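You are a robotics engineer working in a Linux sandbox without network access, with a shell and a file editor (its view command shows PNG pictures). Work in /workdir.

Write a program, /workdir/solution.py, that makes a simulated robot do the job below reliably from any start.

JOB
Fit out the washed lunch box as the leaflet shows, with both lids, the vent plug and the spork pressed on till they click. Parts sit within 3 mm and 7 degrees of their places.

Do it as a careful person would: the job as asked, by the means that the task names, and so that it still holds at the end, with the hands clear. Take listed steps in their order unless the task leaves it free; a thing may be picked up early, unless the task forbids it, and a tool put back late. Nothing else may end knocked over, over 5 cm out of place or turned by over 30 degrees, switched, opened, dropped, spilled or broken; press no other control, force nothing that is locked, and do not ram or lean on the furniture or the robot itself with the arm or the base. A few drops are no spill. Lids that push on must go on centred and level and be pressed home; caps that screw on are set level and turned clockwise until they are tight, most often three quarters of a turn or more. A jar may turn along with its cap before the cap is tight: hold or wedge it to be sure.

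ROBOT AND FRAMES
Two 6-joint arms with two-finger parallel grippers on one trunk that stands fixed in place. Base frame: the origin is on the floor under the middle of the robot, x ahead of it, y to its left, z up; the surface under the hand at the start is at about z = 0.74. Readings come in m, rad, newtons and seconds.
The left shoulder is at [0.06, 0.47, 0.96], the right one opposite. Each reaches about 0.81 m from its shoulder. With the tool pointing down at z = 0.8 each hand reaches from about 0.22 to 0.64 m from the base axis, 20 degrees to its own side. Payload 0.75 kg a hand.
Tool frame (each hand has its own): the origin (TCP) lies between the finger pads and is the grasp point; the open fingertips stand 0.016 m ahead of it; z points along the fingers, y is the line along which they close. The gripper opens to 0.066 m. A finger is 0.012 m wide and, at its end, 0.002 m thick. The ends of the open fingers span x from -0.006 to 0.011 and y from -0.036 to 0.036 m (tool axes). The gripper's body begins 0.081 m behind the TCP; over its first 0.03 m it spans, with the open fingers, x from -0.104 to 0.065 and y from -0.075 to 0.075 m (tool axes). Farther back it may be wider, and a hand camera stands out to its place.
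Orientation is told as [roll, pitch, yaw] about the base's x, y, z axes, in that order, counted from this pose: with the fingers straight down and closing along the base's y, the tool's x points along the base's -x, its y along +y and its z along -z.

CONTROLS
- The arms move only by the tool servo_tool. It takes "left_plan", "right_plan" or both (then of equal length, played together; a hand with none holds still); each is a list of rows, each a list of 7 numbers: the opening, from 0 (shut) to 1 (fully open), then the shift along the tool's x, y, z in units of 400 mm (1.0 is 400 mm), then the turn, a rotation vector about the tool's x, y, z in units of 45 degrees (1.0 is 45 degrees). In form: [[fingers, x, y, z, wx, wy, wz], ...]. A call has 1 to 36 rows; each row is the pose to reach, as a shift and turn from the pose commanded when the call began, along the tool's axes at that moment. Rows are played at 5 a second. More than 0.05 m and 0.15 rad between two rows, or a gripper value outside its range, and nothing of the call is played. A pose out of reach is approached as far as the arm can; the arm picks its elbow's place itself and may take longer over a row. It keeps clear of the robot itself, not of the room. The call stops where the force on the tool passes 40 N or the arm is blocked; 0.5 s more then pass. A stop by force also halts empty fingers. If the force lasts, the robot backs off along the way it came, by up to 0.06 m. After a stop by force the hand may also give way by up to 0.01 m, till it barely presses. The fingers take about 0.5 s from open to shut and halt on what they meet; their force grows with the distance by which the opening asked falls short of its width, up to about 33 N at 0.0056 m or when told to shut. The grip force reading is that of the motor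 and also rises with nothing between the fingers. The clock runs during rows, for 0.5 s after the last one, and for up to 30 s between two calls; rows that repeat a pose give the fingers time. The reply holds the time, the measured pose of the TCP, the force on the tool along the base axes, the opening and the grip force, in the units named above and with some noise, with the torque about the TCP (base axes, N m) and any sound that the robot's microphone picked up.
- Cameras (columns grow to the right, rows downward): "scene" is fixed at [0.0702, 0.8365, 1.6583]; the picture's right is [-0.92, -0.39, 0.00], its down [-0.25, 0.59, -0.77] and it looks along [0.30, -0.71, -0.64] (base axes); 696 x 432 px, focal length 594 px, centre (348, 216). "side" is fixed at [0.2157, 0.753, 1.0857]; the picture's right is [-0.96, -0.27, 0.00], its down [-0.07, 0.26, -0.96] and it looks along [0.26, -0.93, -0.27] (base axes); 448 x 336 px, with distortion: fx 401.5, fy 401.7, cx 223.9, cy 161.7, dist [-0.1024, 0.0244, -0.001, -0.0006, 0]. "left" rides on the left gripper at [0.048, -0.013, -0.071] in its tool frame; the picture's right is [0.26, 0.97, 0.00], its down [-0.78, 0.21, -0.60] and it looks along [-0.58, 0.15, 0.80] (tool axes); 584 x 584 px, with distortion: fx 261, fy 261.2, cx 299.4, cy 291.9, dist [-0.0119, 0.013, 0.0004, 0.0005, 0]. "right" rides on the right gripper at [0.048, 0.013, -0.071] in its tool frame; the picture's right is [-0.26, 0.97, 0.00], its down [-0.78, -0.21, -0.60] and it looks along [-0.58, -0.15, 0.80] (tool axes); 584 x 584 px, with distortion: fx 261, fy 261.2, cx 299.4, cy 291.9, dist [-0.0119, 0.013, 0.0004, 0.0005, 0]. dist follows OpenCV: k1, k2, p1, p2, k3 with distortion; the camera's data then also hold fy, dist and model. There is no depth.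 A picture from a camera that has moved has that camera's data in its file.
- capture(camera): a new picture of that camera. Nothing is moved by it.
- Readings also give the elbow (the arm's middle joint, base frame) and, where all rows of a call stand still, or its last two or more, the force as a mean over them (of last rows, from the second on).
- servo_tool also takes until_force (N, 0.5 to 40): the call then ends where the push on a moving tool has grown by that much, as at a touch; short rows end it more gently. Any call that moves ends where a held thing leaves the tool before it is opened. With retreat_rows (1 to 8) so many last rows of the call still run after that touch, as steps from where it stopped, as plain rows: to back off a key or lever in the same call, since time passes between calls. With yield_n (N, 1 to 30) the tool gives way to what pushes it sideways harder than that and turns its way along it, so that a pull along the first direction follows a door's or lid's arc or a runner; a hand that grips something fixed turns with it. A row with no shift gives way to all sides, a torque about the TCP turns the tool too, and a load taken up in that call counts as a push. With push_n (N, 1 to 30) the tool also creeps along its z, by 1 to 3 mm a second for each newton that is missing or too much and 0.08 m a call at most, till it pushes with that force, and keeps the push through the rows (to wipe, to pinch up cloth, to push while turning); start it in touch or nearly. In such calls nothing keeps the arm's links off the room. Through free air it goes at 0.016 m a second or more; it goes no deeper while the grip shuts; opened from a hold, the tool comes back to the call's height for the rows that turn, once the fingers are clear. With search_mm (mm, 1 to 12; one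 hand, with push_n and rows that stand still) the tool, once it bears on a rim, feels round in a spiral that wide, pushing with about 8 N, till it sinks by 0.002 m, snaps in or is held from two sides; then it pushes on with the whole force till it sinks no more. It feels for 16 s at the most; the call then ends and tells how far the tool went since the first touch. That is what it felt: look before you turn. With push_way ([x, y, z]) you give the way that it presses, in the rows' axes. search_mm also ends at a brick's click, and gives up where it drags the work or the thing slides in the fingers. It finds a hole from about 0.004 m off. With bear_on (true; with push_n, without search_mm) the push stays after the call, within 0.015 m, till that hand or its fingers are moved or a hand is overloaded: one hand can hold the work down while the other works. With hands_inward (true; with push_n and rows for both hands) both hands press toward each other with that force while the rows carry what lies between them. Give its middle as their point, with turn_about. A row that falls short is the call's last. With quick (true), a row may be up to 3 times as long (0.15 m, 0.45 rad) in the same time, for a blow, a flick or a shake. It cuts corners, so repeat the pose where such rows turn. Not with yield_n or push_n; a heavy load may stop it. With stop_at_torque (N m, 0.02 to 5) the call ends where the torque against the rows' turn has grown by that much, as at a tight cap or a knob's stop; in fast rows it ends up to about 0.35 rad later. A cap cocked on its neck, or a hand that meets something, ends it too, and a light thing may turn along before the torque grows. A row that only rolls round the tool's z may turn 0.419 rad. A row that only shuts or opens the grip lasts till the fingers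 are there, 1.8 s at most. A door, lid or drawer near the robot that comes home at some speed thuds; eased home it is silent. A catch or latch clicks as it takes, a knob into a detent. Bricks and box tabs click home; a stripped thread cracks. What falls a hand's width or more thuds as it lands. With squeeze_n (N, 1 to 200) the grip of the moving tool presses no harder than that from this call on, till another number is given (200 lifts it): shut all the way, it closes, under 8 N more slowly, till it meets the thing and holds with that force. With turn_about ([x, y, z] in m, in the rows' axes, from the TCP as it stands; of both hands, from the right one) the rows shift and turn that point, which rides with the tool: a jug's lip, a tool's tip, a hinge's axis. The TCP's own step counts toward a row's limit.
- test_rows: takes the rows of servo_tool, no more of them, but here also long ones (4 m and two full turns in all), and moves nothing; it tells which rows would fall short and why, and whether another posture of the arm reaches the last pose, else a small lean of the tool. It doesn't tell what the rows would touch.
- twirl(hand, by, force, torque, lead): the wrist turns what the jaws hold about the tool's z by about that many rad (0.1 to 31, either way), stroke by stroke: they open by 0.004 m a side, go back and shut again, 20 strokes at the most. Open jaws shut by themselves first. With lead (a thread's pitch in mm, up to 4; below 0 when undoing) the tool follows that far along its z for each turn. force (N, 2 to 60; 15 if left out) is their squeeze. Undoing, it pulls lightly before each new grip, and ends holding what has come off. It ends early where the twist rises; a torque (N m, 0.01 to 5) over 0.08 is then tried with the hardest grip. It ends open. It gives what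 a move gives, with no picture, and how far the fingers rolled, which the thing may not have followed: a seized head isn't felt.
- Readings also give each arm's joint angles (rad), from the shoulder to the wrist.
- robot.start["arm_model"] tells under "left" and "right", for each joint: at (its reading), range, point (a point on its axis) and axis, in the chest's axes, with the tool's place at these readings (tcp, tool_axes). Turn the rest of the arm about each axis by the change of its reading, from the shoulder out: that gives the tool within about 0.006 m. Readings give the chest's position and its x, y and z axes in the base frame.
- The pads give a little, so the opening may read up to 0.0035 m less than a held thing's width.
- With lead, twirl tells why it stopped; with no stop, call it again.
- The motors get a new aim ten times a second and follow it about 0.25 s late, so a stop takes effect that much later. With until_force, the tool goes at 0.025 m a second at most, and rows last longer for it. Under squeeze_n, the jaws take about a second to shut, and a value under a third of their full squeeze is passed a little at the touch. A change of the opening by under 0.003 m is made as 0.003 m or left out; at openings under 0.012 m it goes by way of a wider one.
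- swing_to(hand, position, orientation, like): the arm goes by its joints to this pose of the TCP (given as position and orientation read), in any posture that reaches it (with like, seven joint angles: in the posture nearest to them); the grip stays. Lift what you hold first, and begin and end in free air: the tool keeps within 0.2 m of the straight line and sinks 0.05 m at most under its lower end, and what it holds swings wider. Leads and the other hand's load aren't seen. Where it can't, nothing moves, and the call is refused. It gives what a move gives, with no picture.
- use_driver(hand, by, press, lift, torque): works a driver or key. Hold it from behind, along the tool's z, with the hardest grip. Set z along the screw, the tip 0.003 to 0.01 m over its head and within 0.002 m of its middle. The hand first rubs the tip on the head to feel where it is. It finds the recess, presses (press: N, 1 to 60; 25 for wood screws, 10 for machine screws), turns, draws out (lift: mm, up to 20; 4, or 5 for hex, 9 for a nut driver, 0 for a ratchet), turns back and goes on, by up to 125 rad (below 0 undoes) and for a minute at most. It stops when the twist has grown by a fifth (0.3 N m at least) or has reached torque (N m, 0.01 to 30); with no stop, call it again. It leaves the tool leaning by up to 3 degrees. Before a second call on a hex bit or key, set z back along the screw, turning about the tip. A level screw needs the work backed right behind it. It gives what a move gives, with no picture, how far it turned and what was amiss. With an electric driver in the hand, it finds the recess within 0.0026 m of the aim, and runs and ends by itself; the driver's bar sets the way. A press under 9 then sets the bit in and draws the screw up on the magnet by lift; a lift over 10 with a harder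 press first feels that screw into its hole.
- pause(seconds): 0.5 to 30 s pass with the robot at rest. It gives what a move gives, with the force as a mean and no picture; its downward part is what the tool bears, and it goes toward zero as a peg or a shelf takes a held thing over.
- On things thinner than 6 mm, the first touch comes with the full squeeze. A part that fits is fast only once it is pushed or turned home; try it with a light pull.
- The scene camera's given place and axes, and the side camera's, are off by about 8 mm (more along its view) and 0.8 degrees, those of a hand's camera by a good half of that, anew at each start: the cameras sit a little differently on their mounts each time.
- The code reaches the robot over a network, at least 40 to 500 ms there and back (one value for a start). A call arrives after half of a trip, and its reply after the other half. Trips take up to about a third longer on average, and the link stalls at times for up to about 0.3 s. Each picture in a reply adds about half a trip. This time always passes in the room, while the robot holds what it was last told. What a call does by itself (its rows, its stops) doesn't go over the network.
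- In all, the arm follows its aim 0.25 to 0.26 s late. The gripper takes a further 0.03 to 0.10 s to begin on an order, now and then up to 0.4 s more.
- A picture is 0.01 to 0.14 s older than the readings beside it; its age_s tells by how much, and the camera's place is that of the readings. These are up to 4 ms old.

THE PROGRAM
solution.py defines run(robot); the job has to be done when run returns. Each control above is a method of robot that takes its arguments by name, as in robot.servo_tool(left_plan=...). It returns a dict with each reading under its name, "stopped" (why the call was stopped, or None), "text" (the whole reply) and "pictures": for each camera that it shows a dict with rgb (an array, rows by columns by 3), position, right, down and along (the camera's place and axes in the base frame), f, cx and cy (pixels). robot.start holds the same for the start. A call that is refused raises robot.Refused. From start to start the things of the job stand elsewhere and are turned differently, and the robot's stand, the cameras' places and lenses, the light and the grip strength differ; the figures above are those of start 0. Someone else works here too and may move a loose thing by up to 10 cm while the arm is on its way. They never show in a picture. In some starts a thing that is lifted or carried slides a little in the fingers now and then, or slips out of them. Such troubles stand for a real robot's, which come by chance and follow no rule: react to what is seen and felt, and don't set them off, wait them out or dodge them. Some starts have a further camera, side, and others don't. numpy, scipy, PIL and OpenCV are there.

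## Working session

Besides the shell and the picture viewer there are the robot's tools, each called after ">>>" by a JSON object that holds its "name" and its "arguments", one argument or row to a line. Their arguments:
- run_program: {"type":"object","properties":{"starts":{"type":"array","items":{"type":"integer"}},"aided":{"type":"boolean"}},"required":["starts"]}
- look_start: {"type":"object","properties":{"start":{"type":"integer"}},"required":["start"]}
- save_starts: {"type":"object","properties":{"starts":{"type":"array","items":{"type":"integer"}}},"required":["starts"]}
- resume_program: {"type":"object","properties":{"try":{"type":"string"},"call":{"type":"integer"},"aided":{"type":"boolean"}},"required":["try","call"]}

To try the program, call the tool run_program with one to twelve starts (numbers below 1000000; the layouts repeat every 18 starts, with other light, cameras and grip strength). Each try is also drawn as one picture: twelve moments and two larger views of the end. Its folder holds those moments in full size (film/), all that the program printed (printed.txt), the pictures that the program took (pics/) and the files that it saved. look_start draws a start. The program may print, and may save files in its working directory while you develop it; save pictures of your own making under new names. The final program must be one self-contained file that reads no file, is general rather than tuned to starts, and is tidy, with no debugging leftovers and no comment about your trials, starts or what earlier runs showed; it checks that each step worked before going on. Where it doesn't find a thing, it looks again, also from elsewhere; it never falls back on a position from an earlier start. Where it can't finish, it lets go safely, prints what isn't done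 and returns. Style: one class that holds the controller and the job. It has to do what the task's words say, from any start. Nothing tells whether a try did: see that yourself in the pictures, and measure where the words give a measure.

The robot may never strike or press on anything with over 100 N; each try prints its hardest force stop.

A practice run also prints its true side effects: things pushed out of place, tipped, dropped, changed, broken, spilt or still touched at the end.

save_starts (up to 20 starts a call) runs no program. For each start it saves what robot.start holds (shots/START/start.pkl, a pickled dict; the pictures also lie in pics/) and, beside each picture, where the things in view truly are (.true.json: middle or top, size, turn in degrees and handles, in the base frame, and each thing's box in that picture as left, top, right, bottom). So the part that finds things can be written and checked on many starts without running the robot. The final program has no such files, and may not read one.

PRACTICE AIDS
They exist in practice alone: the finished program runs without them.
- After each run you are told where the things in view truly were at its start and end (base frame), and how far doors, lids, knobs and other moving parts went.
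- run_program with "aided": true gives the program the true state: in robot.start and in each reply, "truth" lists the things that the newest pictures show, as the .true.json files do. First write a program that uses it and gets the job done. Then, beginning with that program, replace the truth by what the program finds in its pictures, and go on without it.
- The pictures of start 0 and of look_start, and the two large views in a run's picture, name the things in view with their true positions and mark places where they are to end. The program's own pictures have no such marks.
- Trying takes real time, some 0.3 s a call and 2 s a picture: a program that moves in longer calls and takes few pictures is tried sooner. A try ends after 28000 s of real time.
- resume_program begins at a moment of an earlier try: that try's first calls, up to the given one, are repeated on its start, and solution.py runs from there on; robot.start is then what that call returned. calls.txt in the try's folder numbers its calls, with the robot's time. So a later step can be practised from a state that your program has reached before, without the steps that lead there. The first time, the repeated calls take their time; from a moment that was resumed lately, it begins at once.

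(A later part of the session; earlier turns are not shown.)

```bash
cd /workdir; ls; ls runs | tail -20; wc -l src/*.py tools/job.py; cat solution.py
```

```text
pics
runs
shots
solution.py
src
start0
tools
view
020_start8
021_start0
021_start1
021_start2
021_start5
021_start6
021_start8
022_start1
022_start10
022_start11
022_start12
022_start13
022_start14
022_start2
022_start3
022_start4
022_start7
022_start8
022_start9
023_start10
   215 src/a_head.py
    24 src/b2_const.py
    95 src/b_shapes.py
   490 src/c_core.py
   205 src/d_survey.py
   227 src/e_plan.py
   337 src/f_hand.py
   120 src/g_job.py
  1713 tools/job.py
  3426 total
import sys; sys.path.insert(0,'/workdir/tools')
from devjob import *
def run(robot): full(robot,('022_start10',553))
```

```bash
cd /workdir; cat src/a_head.py src/b_shapes.py src/b2_const.py
```

```text
"""Fit out the lunch box as its leaflet shows.

Poses are 4 x 4 matrices in metres. The shapes of the things are given in millimetres, in frames
at the middle of their undersides. The hand cameras fit these shapes to the pictures; the same
fits tell how far the arms truly are from their readings.
"""
from copy import copy
from types import SimpleNamespace

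import cv2
import numpy as np
from numpy.linalg import inv, norm
from scipy.optimize import least_squares

MM = 0.001
DEG = np.pi / 180
TABLE = 0.74
HANDS = ("left", "right")

# ---------------------------------------------------------------- geometry


def turn(vector):
    """Rotation matrices of rotation vectors."""
    vector = np.asarray(vector, float)
    angle = norm(vector, axis=-1)[..., None, None]
    cross = np.cross(np.eye(3), vector[..., None, :])
    return (np.eye(3) + np.sinc(angle / np.pi) * cross
            + 0.5 * np.sinc(angle / (2 * np.pi)) ** 2 * cross @ cross)


def turn_of(matrix):
    """Rotation vector of a rotation by less than half a turn."""
    axis = 0.5 * (matrix[[2, 0, 1], [1, 2, 0]] - matrix[[1, 2, 0], [2, 0, 1]])
    return axis / np.sinc(np.arctan2(norm(axis), 0.5 * (np.trace(matrix) - 1)) / np.pi)


def about(axis, angle):
    """Rotation about the x (0), y (1) or z (2) axis."""
    return turn(np.multiply.outer(angle, np.eye(3)[axis]))


def frame(rotation=np.eye(3), position=(0, 0, 0)):
    shape = np.broadcast_shapes(np.shape(rotation)[:-2], np.shape(position)[:-1])
    pose = np.zeros(shape + (4, 4))
    pose[..., :3, :3], pose[..., :3, 3], pose[..., 3, 3] = rotation, position, 1
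    return pose


def level(x, y, z=TABLE, yaw=0.0):
    return frame(about(2, yaw), np.stack(np.broadcast_arrays(x, y, z), -1))


def nudge(step):
    """Pose of a shift and a rotation vector."""
    return frame(turn(step[3:]), step[:3])


def step_of(pose):
    return np.r_[pose[:3, 3], turn_of(pose[:3, :3])]


def raised(pose, height):
    return frame(position=(0, 0, height)) @ pose


def apply(pose, points):
    return points @ np.swapaxes(pose[..., :3, :3], -1, -2) + pose[..., None, :3, 3]


def yaw_of(pose):
    return np.arctan2(pose[..., 1, 0], pose[..., 0, 0])


def lean_of(pose):
    return np.arccos(np.clip(pose[..., 2, 2], -1, 1))


def flatten(pose, z=None):
    return level(pose[0, 3], pose[1, 3], pose[2, 3] if z is None else z, yaw_of(pose))


def wrap(angle):
    return (angle + np.pi) % (2 * np.pi) - np.pi


def ramp(value, low, high):
    return np.clip((value - low) / (high - low), 0, 1)


# ---------------------------------------------------------------- arms

SHOULDER = {"left": np.array([0.06, 0.47, 0.96]), "right": np.array([0.06, -0.47, 0.96])}
UPPER_ARM, UPPER_BEND, FOREARM, WRIST_TO_TOOL = np.hypot(0.3, 0.06), np.arctan2(0.06, 0.3), 0.3, 0.1997
JOINT_LOW = np.array([-1.6, -1.1, 0.42, -1.7, 0.25, -2.75])
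JOINT_HIGH = np.array([1.6, 1.195, 3.0, 1.7, 2.1, 2.75])
STIFFNESS = np.array([80.0, 390, 320, 45, 105, 50])
CORRECTION = np.array([4, 0.01, 0.01, 5, 6, 10]) / 1000
DOWN = np.diag([-1.0, 1, -1])
FULL_OPENING = 0.066
PAD = np.array([0.0034, 0, 0.016])      # middle of the fingertips in the tool frame


def tool_pose(hand, joints):
    """Waist, shoulder, elbow, forearm roll, wrist pitch and tool roll to the tool's pose."""
    q = np.moveaxis(joints, -1, 0)
    waist = about(2, q[0])
    forearm = waist @ about(1, q[1] + q[2])
    tool = forearm @ about(2, q[3]) @ about(1, q[4]) @ about(2, q[5])
    upper = waist @ about(1, q[1] + UPPER_BEND)
    return frame(tool, SHOULDER[hand] + UPPER_ARM * upper[..., 2] + FOREARM * forearm[..., 2]
                 + WRIST_TO_TOOL * tool[..., 2])


def joints_of(hand, pose):
    """Inverse of tool_pose; out of reach the elbow comes out nearly straight."""
    x, y, z = np.moveaxis(pose[..., :3, 3] - WRIST_TO_TOOL * pose[..., :3, 2] - SHOULDER[hand], -1, 0)
    bend = (x * x + y * y + z * z - UPPER_ARM ** 2 - FOREARM ** 2) / (2 * UPPER_ARM * FOREARM)
    waist, elbow = np.arctan2(y, x), np.arccos(np.clip(bend, -1, 0.98))
    shoulder = (np.arctan2(np.hypot(x, y), z)
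                - np.arctan2(FOREARM * np.sin(elbow), UPPER_ARM + FOREARM * np.cos(elbow)))
    wrist = about(1, -shoulder - elbow) @ about(2, -waist) @ pose[..., :3, :3]
    return np.stack([waist, shoulder - UPPER_BEND, elbow + UPPER_BEND,
                     np.arctan2(wrist[..., 1, 2], wrist[..., 0, 2]), lean_of(wrist),
                     np.arctan2(wrist[..., 2, 1], -wrist[..., 2, 0])], -1)


def jacobian(hand, joints, point):
    """Shift of a point of the tool, and its turn, by each joint."""
    pose, moved = tool_pose(hand, joints), tool_pose(hand, joints + 1e-6 * np.eye(6))
    return np.array([np.r_[(each - pose)[:3] @ np.r_[point, 1], turn_of(each[:3, :3] @ pose[:3, :3].T)]
                     for each in moved]).T / 1e-6


def pointing(yaw, lean=0.0, toward=0.0):
    """Tool down and turned by yaw, with the fingertips then leant toward an azimuth."""
    return about(2, toward) @ about(1, -lean) @ about(2, yaw - toward) @ DOWN


def finger(opening, side, part):
    """Corners of a finger's tapered end, or of its root, in the tool frame."""
    sections = {"end": ((16, -1.6, 8.3, 0, 1.8), (-24, -15.4, 16.6, 3.6, 18.4)),
                "shank": ((-24, -15.4, 16.6, 1, 18.4), (-45, -21, 22, 1, 26)),
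                "root": ((-33, 10, 19, 0, 21), (-40, 10, 25, 0, 23), (-47, -21, 28, 0, 26),
                         (-62, -21, 28, 0, 34))}[part]
    return np.array([(x * MM, side * (opening / 2 + y * MM), z * MM) for z, x0, x1, y0, y1 in sections
                     for x in (x0, x1) for y in (y0, y1)])


def grid(x, y, z):
    return np.stack(np.meshgrid(x, y, z), -1).reshape(-1, 3) * MM


GRIPPER_BODY = np.vstack([grid(np.linspace(-104, 65, 10), np.linspace(-75, 75, 9), -81),
                          grid((45, 65), (-30, -10, 10, 30), -60), grid((-104, 65), (-75, 0, 75), (-111, -135))])


def gripper(opening):
    """Points on the gripper's underside, and how much room each needs."""
    corners = np.array([finger(opening, side, part) for side in (-1, 1) for part in ("end", "shank")])
    points = np.linspace(corners[:, :4], corners[:, 4:], 7)
    points = np.linspace(points[..., :2, :], points[..., 2:, :], 3).reshape(-1, 3)
    return np.vstack([points, GRIPPER_BODY]), np.r_[np.zeros(len(points)), np.full(len(GRIPPER_BODY), 0.008)]


# ---------------------------------------------------------------- shapes

# hue, its tolerance (degrees), and the saturations between which a pixel comes to count
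COLOURS = {"teal": (180, 18, 0.1, 0.5), "pale teal": (176, 26, 0.09, 0.2),
           "green": (72, 16, 0.4, 0.6), "yellow": (44, 7.5, 0.55, 0.7),
           "blue": (215, 14, 0.25, 0.45), "red": (5, 9, 0.35, 0.55),
           "orange": (24, 9, 0.5, 0.66), "wood": (31, 9, 0.25, 0.4), "pink": (343, 12, 0.17, 0.32)}


def circle(radius, z, x=0, y=0):
    angle = np.linspace(0, 2 * np.pi, 40, endpoint=False)
    return np.c_[x + radius * np.cos(angle), y + radius * np.sin(angle), np.full(40, z)] * MM


def rounded(half_x, half_y, radius, z, x=0, y=0):
    angle = (np.arange(4)[:, None] + np.linspace(0, 1, 5)).ravel() * np.pi / 2
    corner = np.repeat([(1, 1), (-1, 1), (-1, -1), (1, -1)], 5, 0) * (half_x - radius, half_y - radius)
    return np.c_[corner + radius * np.c_[np.cos(angle), np.sin(angle)] + (x, y), np.full(20, z)] * MM


def pillow(half_x, half_y, radius, low, high, x=0):
    """A block with all its edges rounded."""
    return np.vstack([rounded(half_x - radius * (1 - c), half_y - radius * (1 - c), radius * c, z, x)
                      for c, s in ((1, 0), (0.87, 0.5), (0.5, 0.87), (0.02, 1))
                      for z in (low + radius * (1 - s), high - radius * (1 - s))])


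def block(x, y, z):
    """Corners of a block from its ranges."""
    return np.array([(a, b, c) for a in x for b in y for c in z], float) * MM


def lump(colour, *points):
    """A convex piece, seen by its outline."""
    return SimpleNamespace(colour=colour, points=np.vstack(points), hole=False)


def hole(colour, *points):
    """A convex piece or an opening, seen by the colour round it."""
    return SimpleNamespace(colour=colour, points=np.vstack(points), hole=True)


def shape(pieces, solids, symmetry, glass=()):
    """Solids are blocks that hide and obstruct, glass only obstructs; symmetry is the least turn
    that changes nothing."""
    bounds = np.array([(solid.min(0), solid.max(0)) for solid in (*solids, *glass)])
    turns = frame(about(2, np.arange(0, 360, symmetry or 15) * DEG))
    return SimpleNamespace(pieces=pieces, solids=bounds, opaque=bounds[:len(solids)], symmetry=symmetry, turns=turns,
                           size=bounds[:, 1].max(0) - bounds[:, 0].min(0))


def divider(colour, half, *ribs):
    plate = block((-half, half), (-1.5, 1.5), (0, 36))
    tab = np.vstack([block((-17, 17), (-1.5, 1.5), (36,)), block((-13, 13), (-1.5, 1.5), (48,))])
    return shape([lump(colour, piece) for piece in (plate, tab, *ribs)], [plate, tab, *ribs],
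                 360 if ribs else 180)


SHAPES = {
    "box": shape(
        [lump("teal", rounded(93, 59, 9.8, 60), rounded(93, 59, 9.5, 4.8)),
         hole("teal", circle(23.2, 11.8, 49, -29), circle(23.2, 4, 49, -29))],
        [block((-93, 93), y, (0, 60)) for y in ((-59, -56.5), (56.5, 59))]
        + [block(x, (-59, 59), (0, 60)) for x in ((-93, -90.5), (90.5, 93))]
        + [block((2, 14), y, (0, 45)) for y in ((-57, -50), (50, 57))] + [block((84, 91), (-6, 6), (0, 45))], 360),
    "pot": shape([lump("white", circle(19, 40)), hole("white", circle(16, 40))],
                 [block((-19, 19), (-19, 19), (0, 40))], 0),
    "pot lid": shape([lump("red", circle(22.5, 0), circle(22.5, 12))],
                     [block((-21, 21), (-21, 21), (0, 12))], 0),
    "long divider": divider("green", 55.5, block((-4.5, 4.5), (-7.5, -1.5), (0, 36))),
    "short divider": divider("yellow", 39.5),
    "ice pack": shape([lump("blue", pillow(21, 47, 4, 0, 22))], [block((-21, 21), (-47, 47), (0, 22))], 180),
    "lid": shape(
        [lump("teal", rounded(36, 6.9, 3.5, 11.5), pillow(36, 6.9, 3.7, 26, 34)),
         lump("teal", circle(10, 10, 0, 36), circle(10, 18.4, 0, 36))]
        + [lump("teal", block((x - 4.9, x + 4.9), (-36 + 7.6 * side, -36 + 10 * side), (10, 16.2)))
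           for x in (-48, 8) for side in (-1, 1)]
        + [lump("teal", block((71.2 * side, 74 * side), (-43, -29), (10, 16))) for side in (-1, 1)]
        + [lump("pale teal", block((-80, 80), (51.1 * side, 55.6 * side), (5.8,))) for side in (-1, 1)]
        + [lump("pale teal", block((85.1 * side, 89.6 * side), (-46, 46), (5.8,))) for side in (-1, 1)],
        [block((-36, 36), (-7, 7), (10, 34)), block((-7, 7), (29, 43), (10, 18))], 360,
        glass=[block((-95, 95), (-61, 61), (6, 10))]),
    "plug": shape([lump("pink", circle(10, 8.7), circle(10, 20)), lump("pink", circle(3.5, 0), circle(5.5, 2), circle(5.5, 9))],
                  [block((-10, 10), (-10, 10), (9, 20))], 0),
    "spork": shape(
        [lump("orange", pillow(48.3, 6.4, 3.1, 4.8, 11.5, -21.7)),
         lump("orange", *(block((x,), (-y, y), z) for x, y, z in (
             (24.3, 6.5, (0, 7.3)), (38, 14.6, (1,)), (51, 15.9, (3.5,)), (70, 12.2, (2.5,)))))],
        [block((-70, 25), (-6.4, 6.4), (5, 11)), block((25, 70), (-16, 16), (0, 6))], 360),
    "rack": shape([lump("wood", block((-62, 62), (-45, 45), (0, 10)))],
                  [block((-62, 62), (-45, 45), (0, 10))], 180),
}
VEILED_BOX = [lump("tint", SHAPES["box"].pieces[0].points)]


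def pinches(*spots):
    """Tool poses that pinch a thing at (x, y, z), closing across a yaw, with every lean."""
    leans = np.arange(-45, 46, 5) * DEG
    return np.concatenate([frame(pointing(yaw * DEG, leans, yaw * DEG), np.array(spot) * MM)
                           for *spot, yaw in spots]) @ frame(position=(0, 0, 0.003) - PAD)


def handling(width, gap, release, *spots):
    """How wide a thing is at its grips, and how much wider the fingers open to take it and to let it go."""
    return SimpleNamespace(width=width * MM, gap=gap * MM, release=release * MM, grips=pinches(*spots))


HANDLING = {
    "box": handling(2.5, 16, 9, *((x, y, 44, yaw) for x in (-40, -16, 34) for y in (-57.8, 57.8) for yaw in (0, 180)),
                    *((x, y, 44, yaw) for x, y in ((-91.8, 0), (91.8, 26)) for yaw in (-90, 90))),
    "pot": handling(38, 16, 8, (0, 0, 26, 0)),
    "pot lid": handling(45, 14, 8, (0, 0, 5.5, 0)),
    "long divider": handling(9, 16, 8, (0, -3, 27, 0), (0, -3, 27, 180)),
    "short divider": handling(3, 16, 9, (0, 0, 35, 0)),
    "ice pack": handling(42, 14, 5, (0, 0, 12, 90)),
    "lid": handling(14, 16, 10, (0, 0, 18, 0), (0, 0, 18, 180)),
    "plug": handling(20, 16, 8, (0, 0, 14, 0)),
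    "spork": handling(13, 14, 8, (-14, 0, 6.5, 0), (-14, 0, 6.5, 180)),
}


def seat(host, x, y, z, yaw, stops, within, skew=0, drop=0, clicks=False):
    """A part's place in its host; the heights above it at which it is lined up, and under which it
    has entered. A part as long as its gap passes the rim skewed. One for whose grip there is no room
    is let go in its guides, and drops."""
    return SimpleNamespace(host=host, pose=level(x * MM, y * MM, z * MM, yaw * DEG), stops=np.array(stops) * MM,
                           within=within * MM, skew=skew * DEG, drop=drop * MM, clicks=clicks)


# in the leaflet's order
SEATS = {
    "pot": seat("box", 49, -29, 4, 0, (66, 16), 4),
    "pot lid": seat("pot", 0, 0, 32, 0, (35, 16), 4, clicks=True),
    "long divider": seat("box", 8, 0, 4, 90, (64, 51), 18, skew=16, drop=9),
    "short divider": seat("box", 50, 0, 4, 0, (64, 52), 22, skew=20, drop=13),
    "ice pack": seat("box", -43, 0, 4, 0, (66, 18), 4),
    "lid": seat("box", 0, 0, 54.5, 0, (45, 14), 4, clicks=True),
    "plug": seat("lid", 0, 36, 10, 0, (30, 14), 7.2, clicks=True),
    "spork": seat("lid", 0, -36, 10, 0, (30, 15), 5, clicks=True),
}
PRESSING = {name: pinches(*((x, 0, top + 3, yaw) for yaw in range(90, 450, every))) for name, x, top, every in (
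    ("pot lid", 0, 12, 30), ("long divider", 0, 48, 180), ("short divider", 0, 48, 180),
    ("lid", 0, 34, 30), ("plug", 0, 20, 30), ("spork", -14, 11.5, 90))}
DIVIDERS = ("long divider", "short divider")
SMALL_PARTS = ("pot", "pot lid", "ice pack", "plug")
ROW_UNITS = np.array([0.4] * 3 + [np.pi / 4] * 3)
MOUNT_SPREAD = np.array([3 * MM, 3 * MM, 7 * MM, 0.4 * DEG, 0.4 * DEG, 0.4 * DEG])
MOUNT_FLOOR = np.array([0.3 * MM, 0.3 * MM, 0.4 * MM, 0.12 * DEG, 0.12 * DEG, 0.12 * DEG])
ERROR_SPREAD = np.r_[np.array([1.2, 0.4, 0.4, 4, 2.5, 0.8]) * DEG, 6 * MM, 6 * MM, 4 * MM, MOUNT_SPREAD]
SIGHTING_FLOOR = np.array([0.4 * MM, 0.4 * MM, 0.4 * MM, 0.15 * DEG, 0.15 * DEG, 0.15 * DEG])
STANDING = np.array([10 * MM, 10 * MM, 0.7 * MM, 0.3 * DEG, 0.3 * DEG, 10 * DEG])
LOOSE = np.array([20 * MM, 20 * MM, 20 * MM, 5 * DEG, 5 * DEG, 10 * DEG])

FEET = {"long divider": (0.01,), "short divider": (0.01,), "spork": (0.012, 0)}
WORKSPACE = np.array([(0.2, -0.62), (0.74, 0.48)])
CALIBRATION_VIEWS = ((0, 10, 0.2), (-80, 20, 0.2), (-140, 10, 0.24), (140, 25, 0.24), (70, 10, 0.2), (0, 35, 0.22))
SAFE_HEIGHT = 0.9
LEAFLET_SLOPE = 0.4
PARKED = {hand: frame(pointing(0), (0.36, SHOULDER[hand][1], 1.02)) for hand in HANDS}
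LIFT = 0.03
ROOM = {"rack": 0.012, "lid": 0.012, "long divider": 0.012, "short divider": 0.012}
BLEEDING = 0.3
UNMOVED = np.array([1.5 * MM, 1.5 * MM, 0.7 * MM, 0.3 * DEG, 0.3 * DEG, 1 * DEG])
IN_HAND = np.array([0.4 * MM, 0.3 * MM, 0.3 * MM, 0.3 * DEG, 0.3 * DEG, 0.3 * DEG])
GUIDED = np.array([0.7 * MM, 0.4 * MM, 1.0 * MM, 0.7 * DEG, 1.5 * DEG, 0.3 * DEG])
SEATED = np.array([1.5 * MM, 1.5 * MM, 0.5 * MM, 0.2 * DEG, 0.2 * DEG, 2 * DEG])
PICKED = np.array([1.2 * MM, 0.6 * MM, 0.8 * MM, 0.6 * DEG, 0.7 * DEG, 0.7 * DEG])
SLIPPED = np.array([1.0 * MM, 0.3 * MM, 1.0 * MM, 0.1 * DEG, 0.7 * DEG, 0.1 * DEG])
ROW6 = np.array([MM] * 3 + [DEG] * 3)  #dev
```

```bash
cd /workdir; cat src/c_core.py
```

```text
class LunchBoxJob:
    def __init__(self, robot):
        self.robot = robot
        self.reading = robot.start
        self.arms = {hand: self.new_arm(hand) for hand in HANDS}
        self.where = {}             # last known poses of the loose things
        self.lying = {}             # how they rest: their poses over a level frame on the table
        self.fitted = {}            # poses of the fitted parts in the box
        self.sightings = []         # poses of the box in the hand cameras, for the calibration
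        self.snaps = 0              # clicks heard so far
        self.clicked = set()        # parts that were heard to click home
        self.done = []              # parts that were seen to sit in their places
        self.mapped, self.maps = None, {}       # the picture last searched for colours, and its colour maps
        self.leaflet = self.table_edge = self.rack_home = None

    def note(self, *words):  #dev
        print(f"[{len(self.robot.calls)}]", *(np.round(w / (ROW6 if len(w) == 6 else MM), 1) if isinstance(w, np.ndarray) else round(w, 2) if isinstance(w, float) else w for w in words))  #dev

    def new_arm(self, hand):
        """Errors are 6 joint offsets, a shift of the shoulder and 6 of the camera's mount."""
        pose = self.read_pose(hand)
        return SimpleNamespace(
            aim=joints_of(hand, pose), adrift=True, goal=pose, opening=self.reading[hand + "_width"],
            held=None, grip=None, choice=None, in_view=0,
            mount=inv(pose) @ self.picture_pose(self.robot.start["pictures"][hand]),
            cast=np.ones(3, np.float32), errors=np.zeros(15), mount_seen=np.zeros(6), mount_weight=np.diag(1 / MOUNT_SPREAD))

    # ------------------------------------------------------------ readings and true poses

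    def read_pose(self, hand):
        roll, pitch, yaw = self.reading[hand + "_orientation"]
        return frame(about(2, yaw) @ about(1, pitch) @ about(0, roll) @ DOWN, self.reading[hand + "_position"])

    @staticmethod
    def picture_pose(picture):
        u, _, v = np.linalg.svd(np.stack([picture["right"], picture["down"], picture["along"]], 1))
        return frame(u @ v, picture["position"])

    def true_pose(self, hand, joints, errors=None):
        errors = self.arms[hand].errors if errors is None else errors
        return frame(position=errors[6:9]) @ tool_pose(hand, joints + errors[:6])

    def joints_for(self, hand, pose):
        """The joint readings at which the tool truly has this pose."""
        errors = self.arms[hand].errors
        return joints_of(hand, frame(position=-errors[6:9]) @ pose) - errors[:6]

    def joints(self, hand):
        return joints_of(hand, self.read_pose(hand))

    def tool(self, hand):
        return self.true_pose(hand, self.joints(hand))

    def camera(self, view):
        arm = self.arms[view.hand]
        return self.true_pose(view.hand, view.joints) @ arm.mount @ nudge(arm.errors[9:])

    def slack(self, hand, pose):
        """How far the joints stay from their limits; negative out of reach."""
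        joints = self.joints_for(hand, pose)
        return np.minimum(joints - JOINT_LOW, JOINT_HIGH - joints).min(-1)

    # ------------------------------------------------------------ motion

    def play(self, hand, path, opening=None, **options):
        """Command a list of joint positions; tells whether it ran to its end."""
        arm = self.arms[hand]
        arm.opening = arm.opening if opening is None else opening
        for first in range(0, len(path), 36):
            batch = np.array(path[first:first + 36])
            rows = [[min(arm.opening / FULL_OPENING, 1.0), *(step_of(step) / ROW_UNITS).tolist()]
                    for step in inv(tool_pose(hand, arm.aim)) @ tool_pose(hand, batch)]
            self.reading = self.robot.servo_tool(**{hand + "_plan": rows}, **options)
            self.snaps += self.reading["text"].count("snap")
            if "heard" in self.reading["text"]: self.note(self.reading["text"][self.reading["text"].index("heard"):])  #dev
            arm.aim = batch[-1]
            if self.reading["stopped"]:
                self.note("STOPPED", self.reading["stopped"])  #dev
                self.lose_aim(hand)
                if arm.held and "left the tool" in self.reading["stopped"]:
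                    raise RuntimeError(f"the {arm.held} slipped out of the fingers")
                return False
        return True

    def lose_aim(self, hand):
        """After a stop the commanded pose can only be guessed."""
        arm, now = self.arms[hand], self.joints(hand)
        arm.aim, arm.goal, arm.adrift = now - self.lag(hand, now, 0), self.tool(hand), True

    def anchor(self, hand):
        """Make sure of the commanded pose by an absolute move to it."""
        aim = tool_pose(hand, self.arms[hand].aim)
        tilt = aim[:3, :3] @ DOWN
        orientation = [np.arctan2(tilt[2, 1], tilt[2, 2]), -np.arcsin(tilt[2, 0]), yaw_of(tilt)]
        self.reading = self.robot.swing_to(hand=hand, position=aim[:3, 3].tolist(),
                                           orientation=[float(angle) for angle in orientation])
        self.arms[hand].adrift = False

    def follow(self, hand, waypoints, stride=0.04, **options):
        """Go through joint positions in rows that are short enough, and come to rest."""
        path = [self.arms[hand].aim]
        for waypoint in waypoints:
            line = tool_pose(hand, np.linspace(path[-1], waypoint, 9))
            steps = np.array([step_of(step) for step in inv(line[:-1]) @ line[1:]])
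            rows = 8 * max(norm(steps[:, :3], axis=1).max() / stride, norm(steps[:, 3:], axis=1).max() / 0.135)
            path += list(np.linspace(path[-1], waypoint, int(rows) + 2)[1:])
        return self.play(hand, path[1:] + path[-1:], **options)

    @staticmethod
    def lag(hand, joints, direction):
        """How far the joints trail their aims when they move this way; most where they lift the arm."""
        lever = norm(tool_pose(hand, joints)[:2, 3] - SHOULDER[hand][:2])
        return (np.array([0, 0.003 + 0.035 * lever, 0.008, 0, 0.002, 0])
                - np.sign(direction) * np.array([0.002, 0.005 + 0.019 * lever, 0.005, 0.002, 0.002, 0.002]))

    def move(self, hand, *goals):
        """Go by the joints through free air."""
        arm, waypoints = self.arms[hand], []
        last = self.joints(hand)
        lag = np.clip(last - arm.aim, self.lag(hand, last, 1), self.lag(hand, last, -1))
        for goal in goals:
            joints = self.joints_for(hand, goal)
            lag = lag + ramp(abs(joints - last), 0.002, 0.008) * (self.lag(hand, joints, joints - last) - lag)
            waypoints.append(joints - lag)
            last = joints
        arm.goal = goals[-1]
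        if not self.follow(hand, waypoints) or norm(self.miss(hand)[:3]) > 0.045:
            self.lose_aim(hand)
            raise RuntimeError(f"the {hand} arm was held up on its way")
        if arm.adrift:
            self.anchor(hand)

    def rise(self, hand, height, steer=0):
        """Go straight up or down from where the tool is, taking up the joints' play first."""
        arm, now, tool = self.arms[hand], self.joints(hand), self.tool(hand)
        heights = np.linspace(0, height, 2 + int(abs(height) / 0.012))
        path = self.joints_for(hand, np.array([raised(tool, each) for each in heights]))
        way = np.sign(path[-1] - path[0]) * (abs(path[-1] - path[0]) > 0.002)
        play = way * np.maximum(way * (now - self.lag(hand, now, way) - arm.aim) - 0.002, 0)
        return self.follow(hand, arm.aim + steer + play + path[int(abs(play).max() < 0.005):] - path[0])

    def relax(self, hand):
        """Stop pushing, and stay."""
        arm, now = self.arms[hand], self.joints(hand)
        arm.goal = self.tool(hand)
        self.follow(hand, [now - self.lag(hand, now, 0)])

    def working_point(self, hand):
        """The middle of the held thing's underside, or else of the fingertips, in the tool frame."""
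        arm = self.arms[hand]
        return inv(arm.grip)[:3, 3] if arm.held else PAD

    def miss(self, hand):
        """Shift of the working point and turn that would bring the tool to its goal, in base axes."""
        goal, tool = self.arms[hand].goal, self.tool(hand)
        return np.r_[(goal - tool)[:3] @ np.r_[self.working_point(hand), 1], turn_of(goal[:3, :3] @ tool[:3, :3].T)]

    def steering(self, hand):
        """The step of the waist and the wrist, which have little play, that brings the tool over its goal."""
        weights = 1 / np.array([0.2 * MM, 0.2 * MM, np.inf, 0.8 * DEG, 0.8 * DEG, 0.2 * DEG])
        slopes = weights[:, None] * jacobian(hand, self.joints(hand), self.working_point(hand))
        miss = self.miss(hand)
        step = np.linalg.solve(slopes.T @ slopes + np.diag(CORRECTION ** -2), slopes.T @ (weights * miss))
        return np.clip(step, -0.025, 0.025) * (0.6 + 0.4 * ramp(norm(miss[:2]), 1.5 * MM, 4 * MM))

    def lower(self, hand, goal, tolerance, stride=0.015):
        """Come down onto a goal from straight above, steering on the way; false if the tool is held up."""
        arm, resting, behind = self.arms[hand], False, 0.0
        arm.goal, free = goal, min(self.reading[hand + "_wrist_force"][2], 3)
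        for _ in range(40):
            miss = self.miss(hand)
            height, off = -miss[2], max(norm(miss[:2]), 0.1 * abs(miss[5])) / tolerance
            if height > 0.002 and off < 1.3 + height / 0.006:
                step = min(stride, max(height - 0.006, 0.003), height - 0.0005)
                if not self.rise(hand, -step, self.steering(hand)):
                    return False
                short, force = step - height - self.miss(hand)[2], self.reading[hand + "_wrist_force"][2]
                resting, behind = False, max(0.0, 0.8 * behind + short)
                self.note("    down", self.miss(hand), self.reading[hand + "_wrist_force"])  #dev
                if behind > 0.008 or (behind > 0.0025 and force > free + 4):
                    return False
                free = force if behind < 0.001 else free
            elif off > 1:
                now, step = self.joints(hand), self.steering(hand)
                step[1:3] = 0 if resting else (now - self.lag(hand, now, 0) - arm.aim)[1:3]
                self.follow(hand, [arm.aim + step])
                resting, tolerance = True, 1.08 * tolerance
            else:
                break
        self.note("  lowered", _, self.miss(hand))  #dev
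        return True

    def approach(self, hand, goal, tolerance, stride=0.015):
        """Get over a goal through free air, and come down onto it."""
        self.arms[hand].goal = goal
        miss = self.miss(hand)
        if norm(miss[:2]) > 0.005 or norm(miss[3:]) > 2.5 * DEG or miss[2] > 0.003:
            self.move(hand, self.within_reach(hand, raised(goal, max(0.01, -miss[2]))))
        return self.lower(hand, goal, tolerance, stride)

    def set_opening(self, hand, opening, **options):
        self.play(hand, [self.arms[hand].aim] * 2, opening, **options)
        return self.reading[hand + "_width"]

    # ------------------------------------------------------------ pictures

    def look(self, hand):
        """A white-balanced picture of the hand's camera, with the fingers masked."""
        picture = self.robot.capture(camera=hand)["pictures"][hand]
        return self.view_of(hand, picture, self.reading[hand + "_width"])  #dev

    def view_of(self, hand, picture, opening):  #dev
        opening = self.reading[hand + "_width"]
        image = picture["rgb"].astype(np.float32)
        grey = image[::4, ::4].reshape(-1, 3)
        grey = grey[(np.ptp(grey, axis=1) < 0.25 * grey.max(1)) & (grey.min(1) > 40) & (grey.max(1) < 230)]
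        if len(grey) > 2500:
            self.arms[hand].cast = np.median(grey / grey.mean(1, keepdims=True), 0)
        image = cv2.GaussianBlur(image / self.arms[hand].cast, (0, 0), 0.7)
        view = SimpleNamespace(
            hand=hand, image=image, hsv=cv2.cvtColor(image, cv2.COLOR_RGB2HSV), opening=opening,
            joints=self.joints(hand),
            focal=np.array([picture["f"], picture.get("fy", picture["f"])]),
            centre=np.array([picture["cx"], picture["cy"]]) - 0.5, distortion=picture.get("dist", np.zeros(5)))
        self.mask_fingers(view)
        return view

    def mask_fingers(self, view):
        arm = self.arms[view.hand]
        seen_from = inv(arm.mount @ nudge(arm.errors[9:]))
        fingers = [apply(seen_from, finger(view.opening, side, part))
                   for side in (-1, 1) for part in ("end", "shank", "root")]
        view.fingers = cv2.dilate(self.paint(view, fingers), np.ones((7, 7), np.uint8))

    @staticmethod
    def project(view, points):
        """Pixels of points in the camera's frame."""
        x, y = np.moveaxis(points[..., :2] / np.maximum(points[..., 2:], 0.004), -1, 0)
        k1, k2, p1, p2, k3 = view.distortion
        square = np.minimum(x * x + y * y, 3)
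        radial = 1 + square * (k1 + square * (k2 + square * k3))
        return view.centre + view.focal * np.stack([x * radial + 2 * p1 * x * y + p2 * (square + 2 * x * x),
                                                    y * radial + 2 * p2 * x * y + p1 * (square + 2 * y * y)], -1)

    def ground(self, view, pixels, height):
        """Where the rays of these pixels meet a level plane."""
        camera = self.camera(view)
        rays = np.c_[(pixels - view.centre) / view.focal, np.ones(len(pixels))]
        for _ in range(2):
            rays[:, :2] += (pixels - self.project(view, rays)) / view.focal
        rays = rays @ camera[:3, :3].T
        return camera[:3, 3] + rays * ((height - camera[2, 3]) / np.minimum(rays[:, 2:], -0.05))

    def paint(self, view, lumps):
        """Mask of convex point sets in the camera's frame."""
        mask = np.zeros(view.image.shape[:2], np.uint8)
        for points in lumps:
            corners = np.round(8 * self.project(view, points)).astype(np.int32)
            cv2.fillConvexPoly(mask, cv2.convexHull(corners), 1, shift=3)
        return mask

    @staticmethod
    def sample(image, pixels):
        pixels = pixels.astype(np.float32).reshape(len(pixels), -1, 2)
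        return cv2.remap(image, pixels, None, cv2.INTER_LINEAR, borderMode=cv2.BORDER_REPLICATE)

    def colour_map(self, view, colour, lenient=False):
        """How well each pixel has this colour, from 0 to 1; lenient takes in shaded and blurred pixels."""
        if view is not self.mapped:
            self.mapped, self.maps = view, {}
        if (colour, lenient) not in self.maps:
            hue, saturation, value = cv2.split(view.hsv)
            if colour == "white":
                around = cv2.morphologyEx(value, cv2.MORPH_OPEN, np.ones((13, 13), np.uint8))
                match = ramp(saturation, 0.33, 0.23) * (1 if lenient else ramp(value / (around + 5), 1.1, 1.4))
            else:
                middle, tolerance, pale, full = COLOURS[colour]
                more, less = (12, 0.7) if lenient else (0, 1)
                match = (ramp(abs((hue - middle + 180) % 360 - 180) - more, 1.3 * tolerance, 0.7 * tolerance)
                         * ramp(saturation, less * pale, less * full) * ramp(saturation * value, 4, 9))
            self.maps[colour, lenient] = match.astype(np.float32)
        return self.maps[colour, lenient]

    # ------------------------------------------------------------ fitting shapes to pictures

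    def outline(self, view, points, seen_from):
        """Points every few pixels along a convex piece's outline, their pixels and outward normals."""
        local = apply(seen_from, points)
        hull = cv2.convexHull(np.float32(1000 * local[:, :2] / np.maximum(local[:, 2:], 0.004)), returnPoints=False)
        corners = points[np.r_[hull[:, 0], hull[0]]]
        length = norm(np.diff(np.clip(self.project(view, apply(seen_from, corners)), -600, 1200), axis=0), axis=1)
        marks = np.r_[0, np.cumsum(length)]
        along = np.arange(1.5, marks[-1], 3.0)
        index = np.searchsorted(marks, along) - 1
        edge = corners[index + 1] - corners[index]
        spots = corners[index] + edge * ((along - marks[index]) / length[index])[:, None]
        pixels = self.project(view, apply(seen_from, spots))
        tangent = self.project(view, apply(seen_from, spots + 0.01 * edge)) - pixels
        normals = tangent[:, ::-1] * (1, -1) / (norm(tangent, axis=1, keepdims=True) + 1e-12)
        inside = ((pixels > 5) & (pixels < np.array(view.image.shape[1::-1]) - 6)).all(1)
        inside &= apply(seen_from, spots)[:, 2] > 0.01
        return spots[inside], pixels[inside], normals[inside]

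    def scene(self):
        """Poses of all things, the held ones too."""
        held = {arm.held: self.tool(hand) @ inv(arm.grip) for hand, arm in self.arms.items() if arm.held}
        things = {**self.where, **held}
        return {**things, **{name: things["box"] @ pose for name, pose in self.fitted.items()}}

    @staticmethod
    def hidden(eye, points, scene):
        """Which points lie behind a solid; a solid does not hide its own surface."""
        behind = np.zeros(len(points), bool)
        for name, pose in scene.items():
            low, high = SHAPES[name].opaque[:, None, 0] - MM, SHAPES[name].opaque[:, None, 1] + MM
            start, ends = apply(inv(pose), eye[None]), apply(inv(pose), points)
            near, far = (low - start) / (ends - start + 1e-12), (high - start) / (ends - start + 1e-12)
            enters, leaves = np.minimum(near, far).max(-1), np.maximum(near, far).min(-1)
            behind |= ((enters < leaves) & (leaves > 0) & (leaves < 1)).any(0)
        return behind

    def find_edges(self, view, pixels, normals, colour, reach):
        """How far along each normal the colour ends, to a fraction of a pixel; nan where it does not."""
        steps = np.arange(-reach - 3, reach + 3.1, 0.5)
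        line = pixels[:, None] + normals[:, None] * steps[:, None]
        profile, offsets, rows = self.sample(view.image, line), steps[6:-6], np.arange(len(pixels))
        closeness = np.exp(-0.5 * (offsets / reach) ** 2)

        def drop(values):
            return values[:, 4:-8] - values[:, 8:-4]

        if colour in COLOURS:
            match = sum(self.sample(self.colour_map(view, colour, lenient), line) for lenient in (False, True))
            score, least = (match[:, 1:-11] + match[:, 3:-9] - match[:, 9:-3] - match[:, 11:-1]) / 2, 0.35
            best = np.argmax(score * closeness, 1)
            contrast = profile[rows, best + 1] - profile[rows, best + 11]
            slope = drop(np.einsum("nkc,nc->nk", profile, contrast - contrast.mean(1, keepdims=True)))
        else:
            shade = profile.mean(-1) + 15
            slope, least = -drop(shade) / shade[:, 6:-6], 0.06
            if colour == "white":
                slope = np.max([-slope, 0.6 * slope, -drop(self.sample(view.hsv[..., 1].copy(), line))], 0)
            elif colour == "tint":
                slope, least = drop(profile @ (-1, 0.5, 0.5) / shade), 0.012
            score, best = slope, np.argmax(slope * closeness, 1)
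        peak = np.argmax(np.where(abs(offsets - offsets[best, None]) < 1.6, slope, -np.inf), 1)
        peak = np.clip(peak, 1, len(offsets) - 2)
        before, top, after = (slope[rows, peak + k] for k in (-1, 0, 1))
        offset = offsets[peak] + 0.5 * np.clip(0.5 * (before - after) / np.minimum(before - 2 * top + after, -1e-9), -1, 1)
        return np.where(score[rows, best] > least, offset, np.nan)

    def match(self, view, pieces, pose, reach, scene):
        """Visible outline points of the pieces, the edges found for them, their normals and pieces.
        A thing of the scene that has no pose is the one that is being fitted; it can hide its own holes."""
        camera = self.camera(view)
        seen_from, found = inv(camera) @ pose, [np.zeros((0, 8))]
        lumps = [apply(seen_from, piece.points) for piece in pieces if not piece.hole]
        body = self.paint(view, lumps).astype(np.float32)
        for number, piece in enumerate(pieces):
            spots, pixels, normals = self.outline(view, piece.points, seen_from)
            if not piece.colour or not len(spots):
                continue
            screens = {name: pose if own is None else own for name, own in scene.items() if own is not None or piece.hole}
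            clear = ~self.hidden(camera[:3, 3], apply(pose, spots), screens)
            if piece.colour != "dark":
                clear &= self.sample(view.fingers, pixels)[:, 0] == 0
            if not piece.hole:
                clear &= self.sample(body, pixels + 2.5 * normals)[:, 0] < 0.5
            spots, pixels, normals = spots[clear], pixels[clear], normals[clear] * (-1 if piece.hole else 1)
            if len(spots):
                edges = pixels + normals * self.find_edges(view, pixels, normals, piece.colour, reach)[:, None]
                found.append(np.c_[spots, edges, normals, np.full(len(spots), number)])
        return np.split(np.vstack(found), [3, 5, 7], axis=1)

    def fit_pieces(self, view, pieces, pose, spread, scene, pivot=None, reaches=(8, 4, 2.5, 2.5)):
        """Refine a pose on the picture's edges. Spread is how far it may be off along and about the
        pivot's axes; a seventh unknown is how far the colour bleeds over the outline. Support is the
        share of the visible outline that agrees with the result."""
        pivot = flatten(pose) if pivot is None else pivot
        seen_from, inner = inv(self.camera(view)) @ pivot, inv(pivot) @ pose
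        step, spread = np.zeros(7), np.r_[spread, BLEEDING]
        for reach in reaches:
            spots, edges, normals, numbers = self.match(view, pieces, pivot @ nudge(step[:6]) @ inner, reach, scene)
            for _ in range(4):
                steps = step + 1e-6 * np.eye(8, 7, -1)
                trials = np.array([seen_from @ nudge(each[:6]) @ inner for each in steps])
                misses = ((self.project(view, apply(trials, spots)) - edges) * normals).sum(-1) + steps[:, 6:]
                miss, slopes = np.nan_to_num(misses[0], nan=99), np.nan_to_num(misses[1:] - misses[0]) / 1e-6
                weight = 1 / (1 + (miss / max(0.7, reach / 3)) ** 2) ** 2
                weight /= 0.25 * max(1, weight.sum() / 60)
                information = slopes * weight @ slopes.T + np.diag(spread ** -2)
                step = step - np.linalg.solve(information, slopes @ (weight * miss) + step / spread ** 2)
                step[6] = np.clip(step[6], -2.5 * BLEEDING, 2.5 * BLEEDING)
        count, covariance = int((abs(miss) < 1.1).sum()), inv(information)[:6, :6]
        fit = SimpleNamespace(pose=pivot @ nudge(step[:6]) @ inner, covariance=covariance,
                              doubt=np.sqrt(np.diag(covariance)), count=count, support=count / (len(miss) + 2))
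        fit.merit = count * fit.support - 0.25 * np.sum((step / spread) ** 2)
        vars(fit).update(step=step[:6], agrees=abs(miss) < 1.1, numbers=numbers[:, 0], edges=edges, bleed=step[6])  #dev
        return fit

    def fit(self, view, name, pose, spread=STANDING, **options):
        """Fit a thing's shape; the ring in the box is not to be seen once the pot stands in it."""
        pieces = SHAPES[name].pieces[:1 if name == "box" and self.fitted else None]
        return self.fit_pieces(view, pieces, pose, spread, {**self.scene(), name: None}, **options)

    def slide_over(self, view, name, pose, radius):
        """Shift a thing's silhouette over the picture; returns the best score and pose."""
        seen_from, pieces = inv(self.camera(view)) @ pose, SHAPES[name].pieces
        colour = pieces[0].colour
        lumps = [apply(seen_from, piece.points) for piece in pieces if not piece.hole and piece.colour == colour]
        body = self.paint(view, lumps)
        x, y, width, height = cv2.boundingRect(cv2.dilate(body, np.ones((9, 9), np.uint8)))
        if body.sum() < 30:
            return 0, pose
        holes = [apply(seen_from, piece.points) for piece in pieces if piece.hole]
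        body = (body & ~self.paint(view, holes))[y:y + height, x:x + width]
        template = (1.7 * body - 0.7 * cv2.dilate(body, np.ones((7, 7), np.uint8))).astype(np.float32)
        centre = pieces[0].points.mean(0, keepdims=True)
        middle = apply(seen_from, centre)
        pad = int(np.clip(radius * view.focal[0] / max(middle[0, 2], 0.03), 3, 80))
        evidence = np.pad((2 * ramp(self.colour_map(view, colour), 0.1, 0.6) - 1) * (1 - view.fingers), pad)
        scores = cv2.matchTemplate(evidence[y:y + height + 2 * pad, x:x + width + 2 * pad], template, cv2.TM_CCORR)
        _, score, _, corner = cv2.minMaxLoc(scores)
        pixel = self.project(view, middle)
        start, end = self.ground(view, np.vstack([pixel, pixel + np.array(corner) - pad]), apply(pose, centre)[0, 2])
        return score / abs(template).sum(), frame(position=end - start) @ pose

    def search(self, view, name, pose, radius, yaws=(0,), spread=STANDING):
        """Fit a thing that may be off by this radius and by these turns."""
        guesses = [self.slide_over(view, name, pose @ frame(about(2, yaw)), radius) for yaw in yaws]
        best = self.slide_over(view, name, max(guesses, key=lambda guess: guess[0])[1], radius / 3)[1]
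        return max((self.fit(view, name, guess, spread) for guess in (pose, best)), key=lambda fit: fit.merit)

    # ------------------------------------------------------------ calibration

    def calibrate_camera(self, views):
        """Tell where the camera sits on its mount from the outlines of the open fingers."""
        arm, opening = self.arms[views[0].hand], views[0].opening
        view = SimpleNamespace(**{**vars(views[0]), "image": np.mean([view.image for view in views], 0)})
        ends = [lump("dark", finger(opening, side, "end")) for side in (-1, 1)]
        shanks = [lump(None, finger(opening, side, "shank")) for side in (-1, 1)]
        seen_from, camera = inv(arm.mount), self.camera(view)
        spots, _, normals = map(np.vstack, zip(*(self.outline(view, end.points, seen_from) for end in ends)))
        spots, normals = spots[spots[:, 2] > -0.018][::2], normals[spots[:, 2] > -0.018][::2]
        shifts = np.mgrid[-8:9, -8:9, -18:19:2].reshape(3, -1).T * MM
        pixels, shade = self.project(view, apply(seen_from, spots) - shifts[:, None]), view.image.mean(-1)
        contrast = self.sample(shade, pixels + 2.5 * normals) - self.sample(shade, pixels - 2.5 * normals)
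        tool = camera @ frame(position=-shifts[np.clip(contrast, -20, 20).mean(1).argmax()]) @ seen_from
        fit = self.fit_pieces(view, ends + shanks, tool, MOUNT_SPREAD, {}, pivot=camera, reaches=(4, 3, 2.5))
        if fit.support > 0.55:
            arm.mount_weight = np.linalg.cholesky(inv(fit.covariance + np.diag(MOUNT_FLOOR ** 2))).T
            arm.mount_seen = arm.errors[9:] = step_of(seen_from @ inv(fit.pose) @ camera)
        for view in views:
            self.mask_fingers(view)

    def note_box(self, view, fit):
        """Keep a good sighting of the box on the table for the calibration."""
        if fit.support > 0.6 and fit.count > 80:
            self.sightings.append(SimpleNamespace(
                hand=view.hand, joints=view.joints, box=inv(self.camera(view)) @ fit.pose,
                doubt=np.hypot(2 * fit.doubt, SIGHTING_FLOOR)))

    def calibrate(self):
        """Find the arms' errors: in every sighting the box stands level on the table, and from one
        sighting to the next it stays where it is, unless somebody has moved it."""
        seen = self.sightings
        if not seen:
            return
        joints, boxes, doubt = (np.array([getattr(s, key) for s in seen]) for key in ("joints", "box", "doubt"))
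        link_doubt = np.hypot(doubt[1:], doubt[:-1])[:, [0, 1, 5]]

        def misses(scaled):
            poses, priors = np.zeros_like(boxes), []
            for hand, errors in zip(HANDS, scaled.reshape(2, -1) * ERROR_SPREAD):
                arm, own = self.arms[hand], np.array([s.hand == hand for s in seen])
                poses[own] = self.true_pose(hand, joints[own], errors) @ arm.mount @ nudge(errors[9:]) @ boxes[own]
                priors += [errors[:9] / ERROR_SPREAD[:9], arm.mount_weight @ (errors[9:] - arm.mount_seen)]
            unlevel = np.c_[poses[:, 2, 3] - TABLE, poses[:, 2, 1], poses[:, 2, 0]] / doubt[:, 2:5]
            moves = inv(poses[:-1]) @ poses[1:]
            moved = np.c_[moves[:, :2, 3], np.sin(2 * yaw_of(moves)) / 2] / link_doubt
            data = np.vstack([unlevel, moved])
            size = norm(data, axis=1, keepdims=True) / softness + 1e-9
            return np.concatenate([(data * np.sqrt(np.log1p(size ** 2)) / size).ravel()] + priors)

        scaled = np.concatenate([self.arms[hand].errors / ERROR_SPREAD for hand in HANDS])
        for softness in (10, 2):
            scaled = least_squares(misses, scaled, max_nfev=12).x
        for hand, errors in zip(HANDS, scaled.reshape(2, -1) * ERROR_SPREAD):
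            self.arms[hand].errors = errors
```

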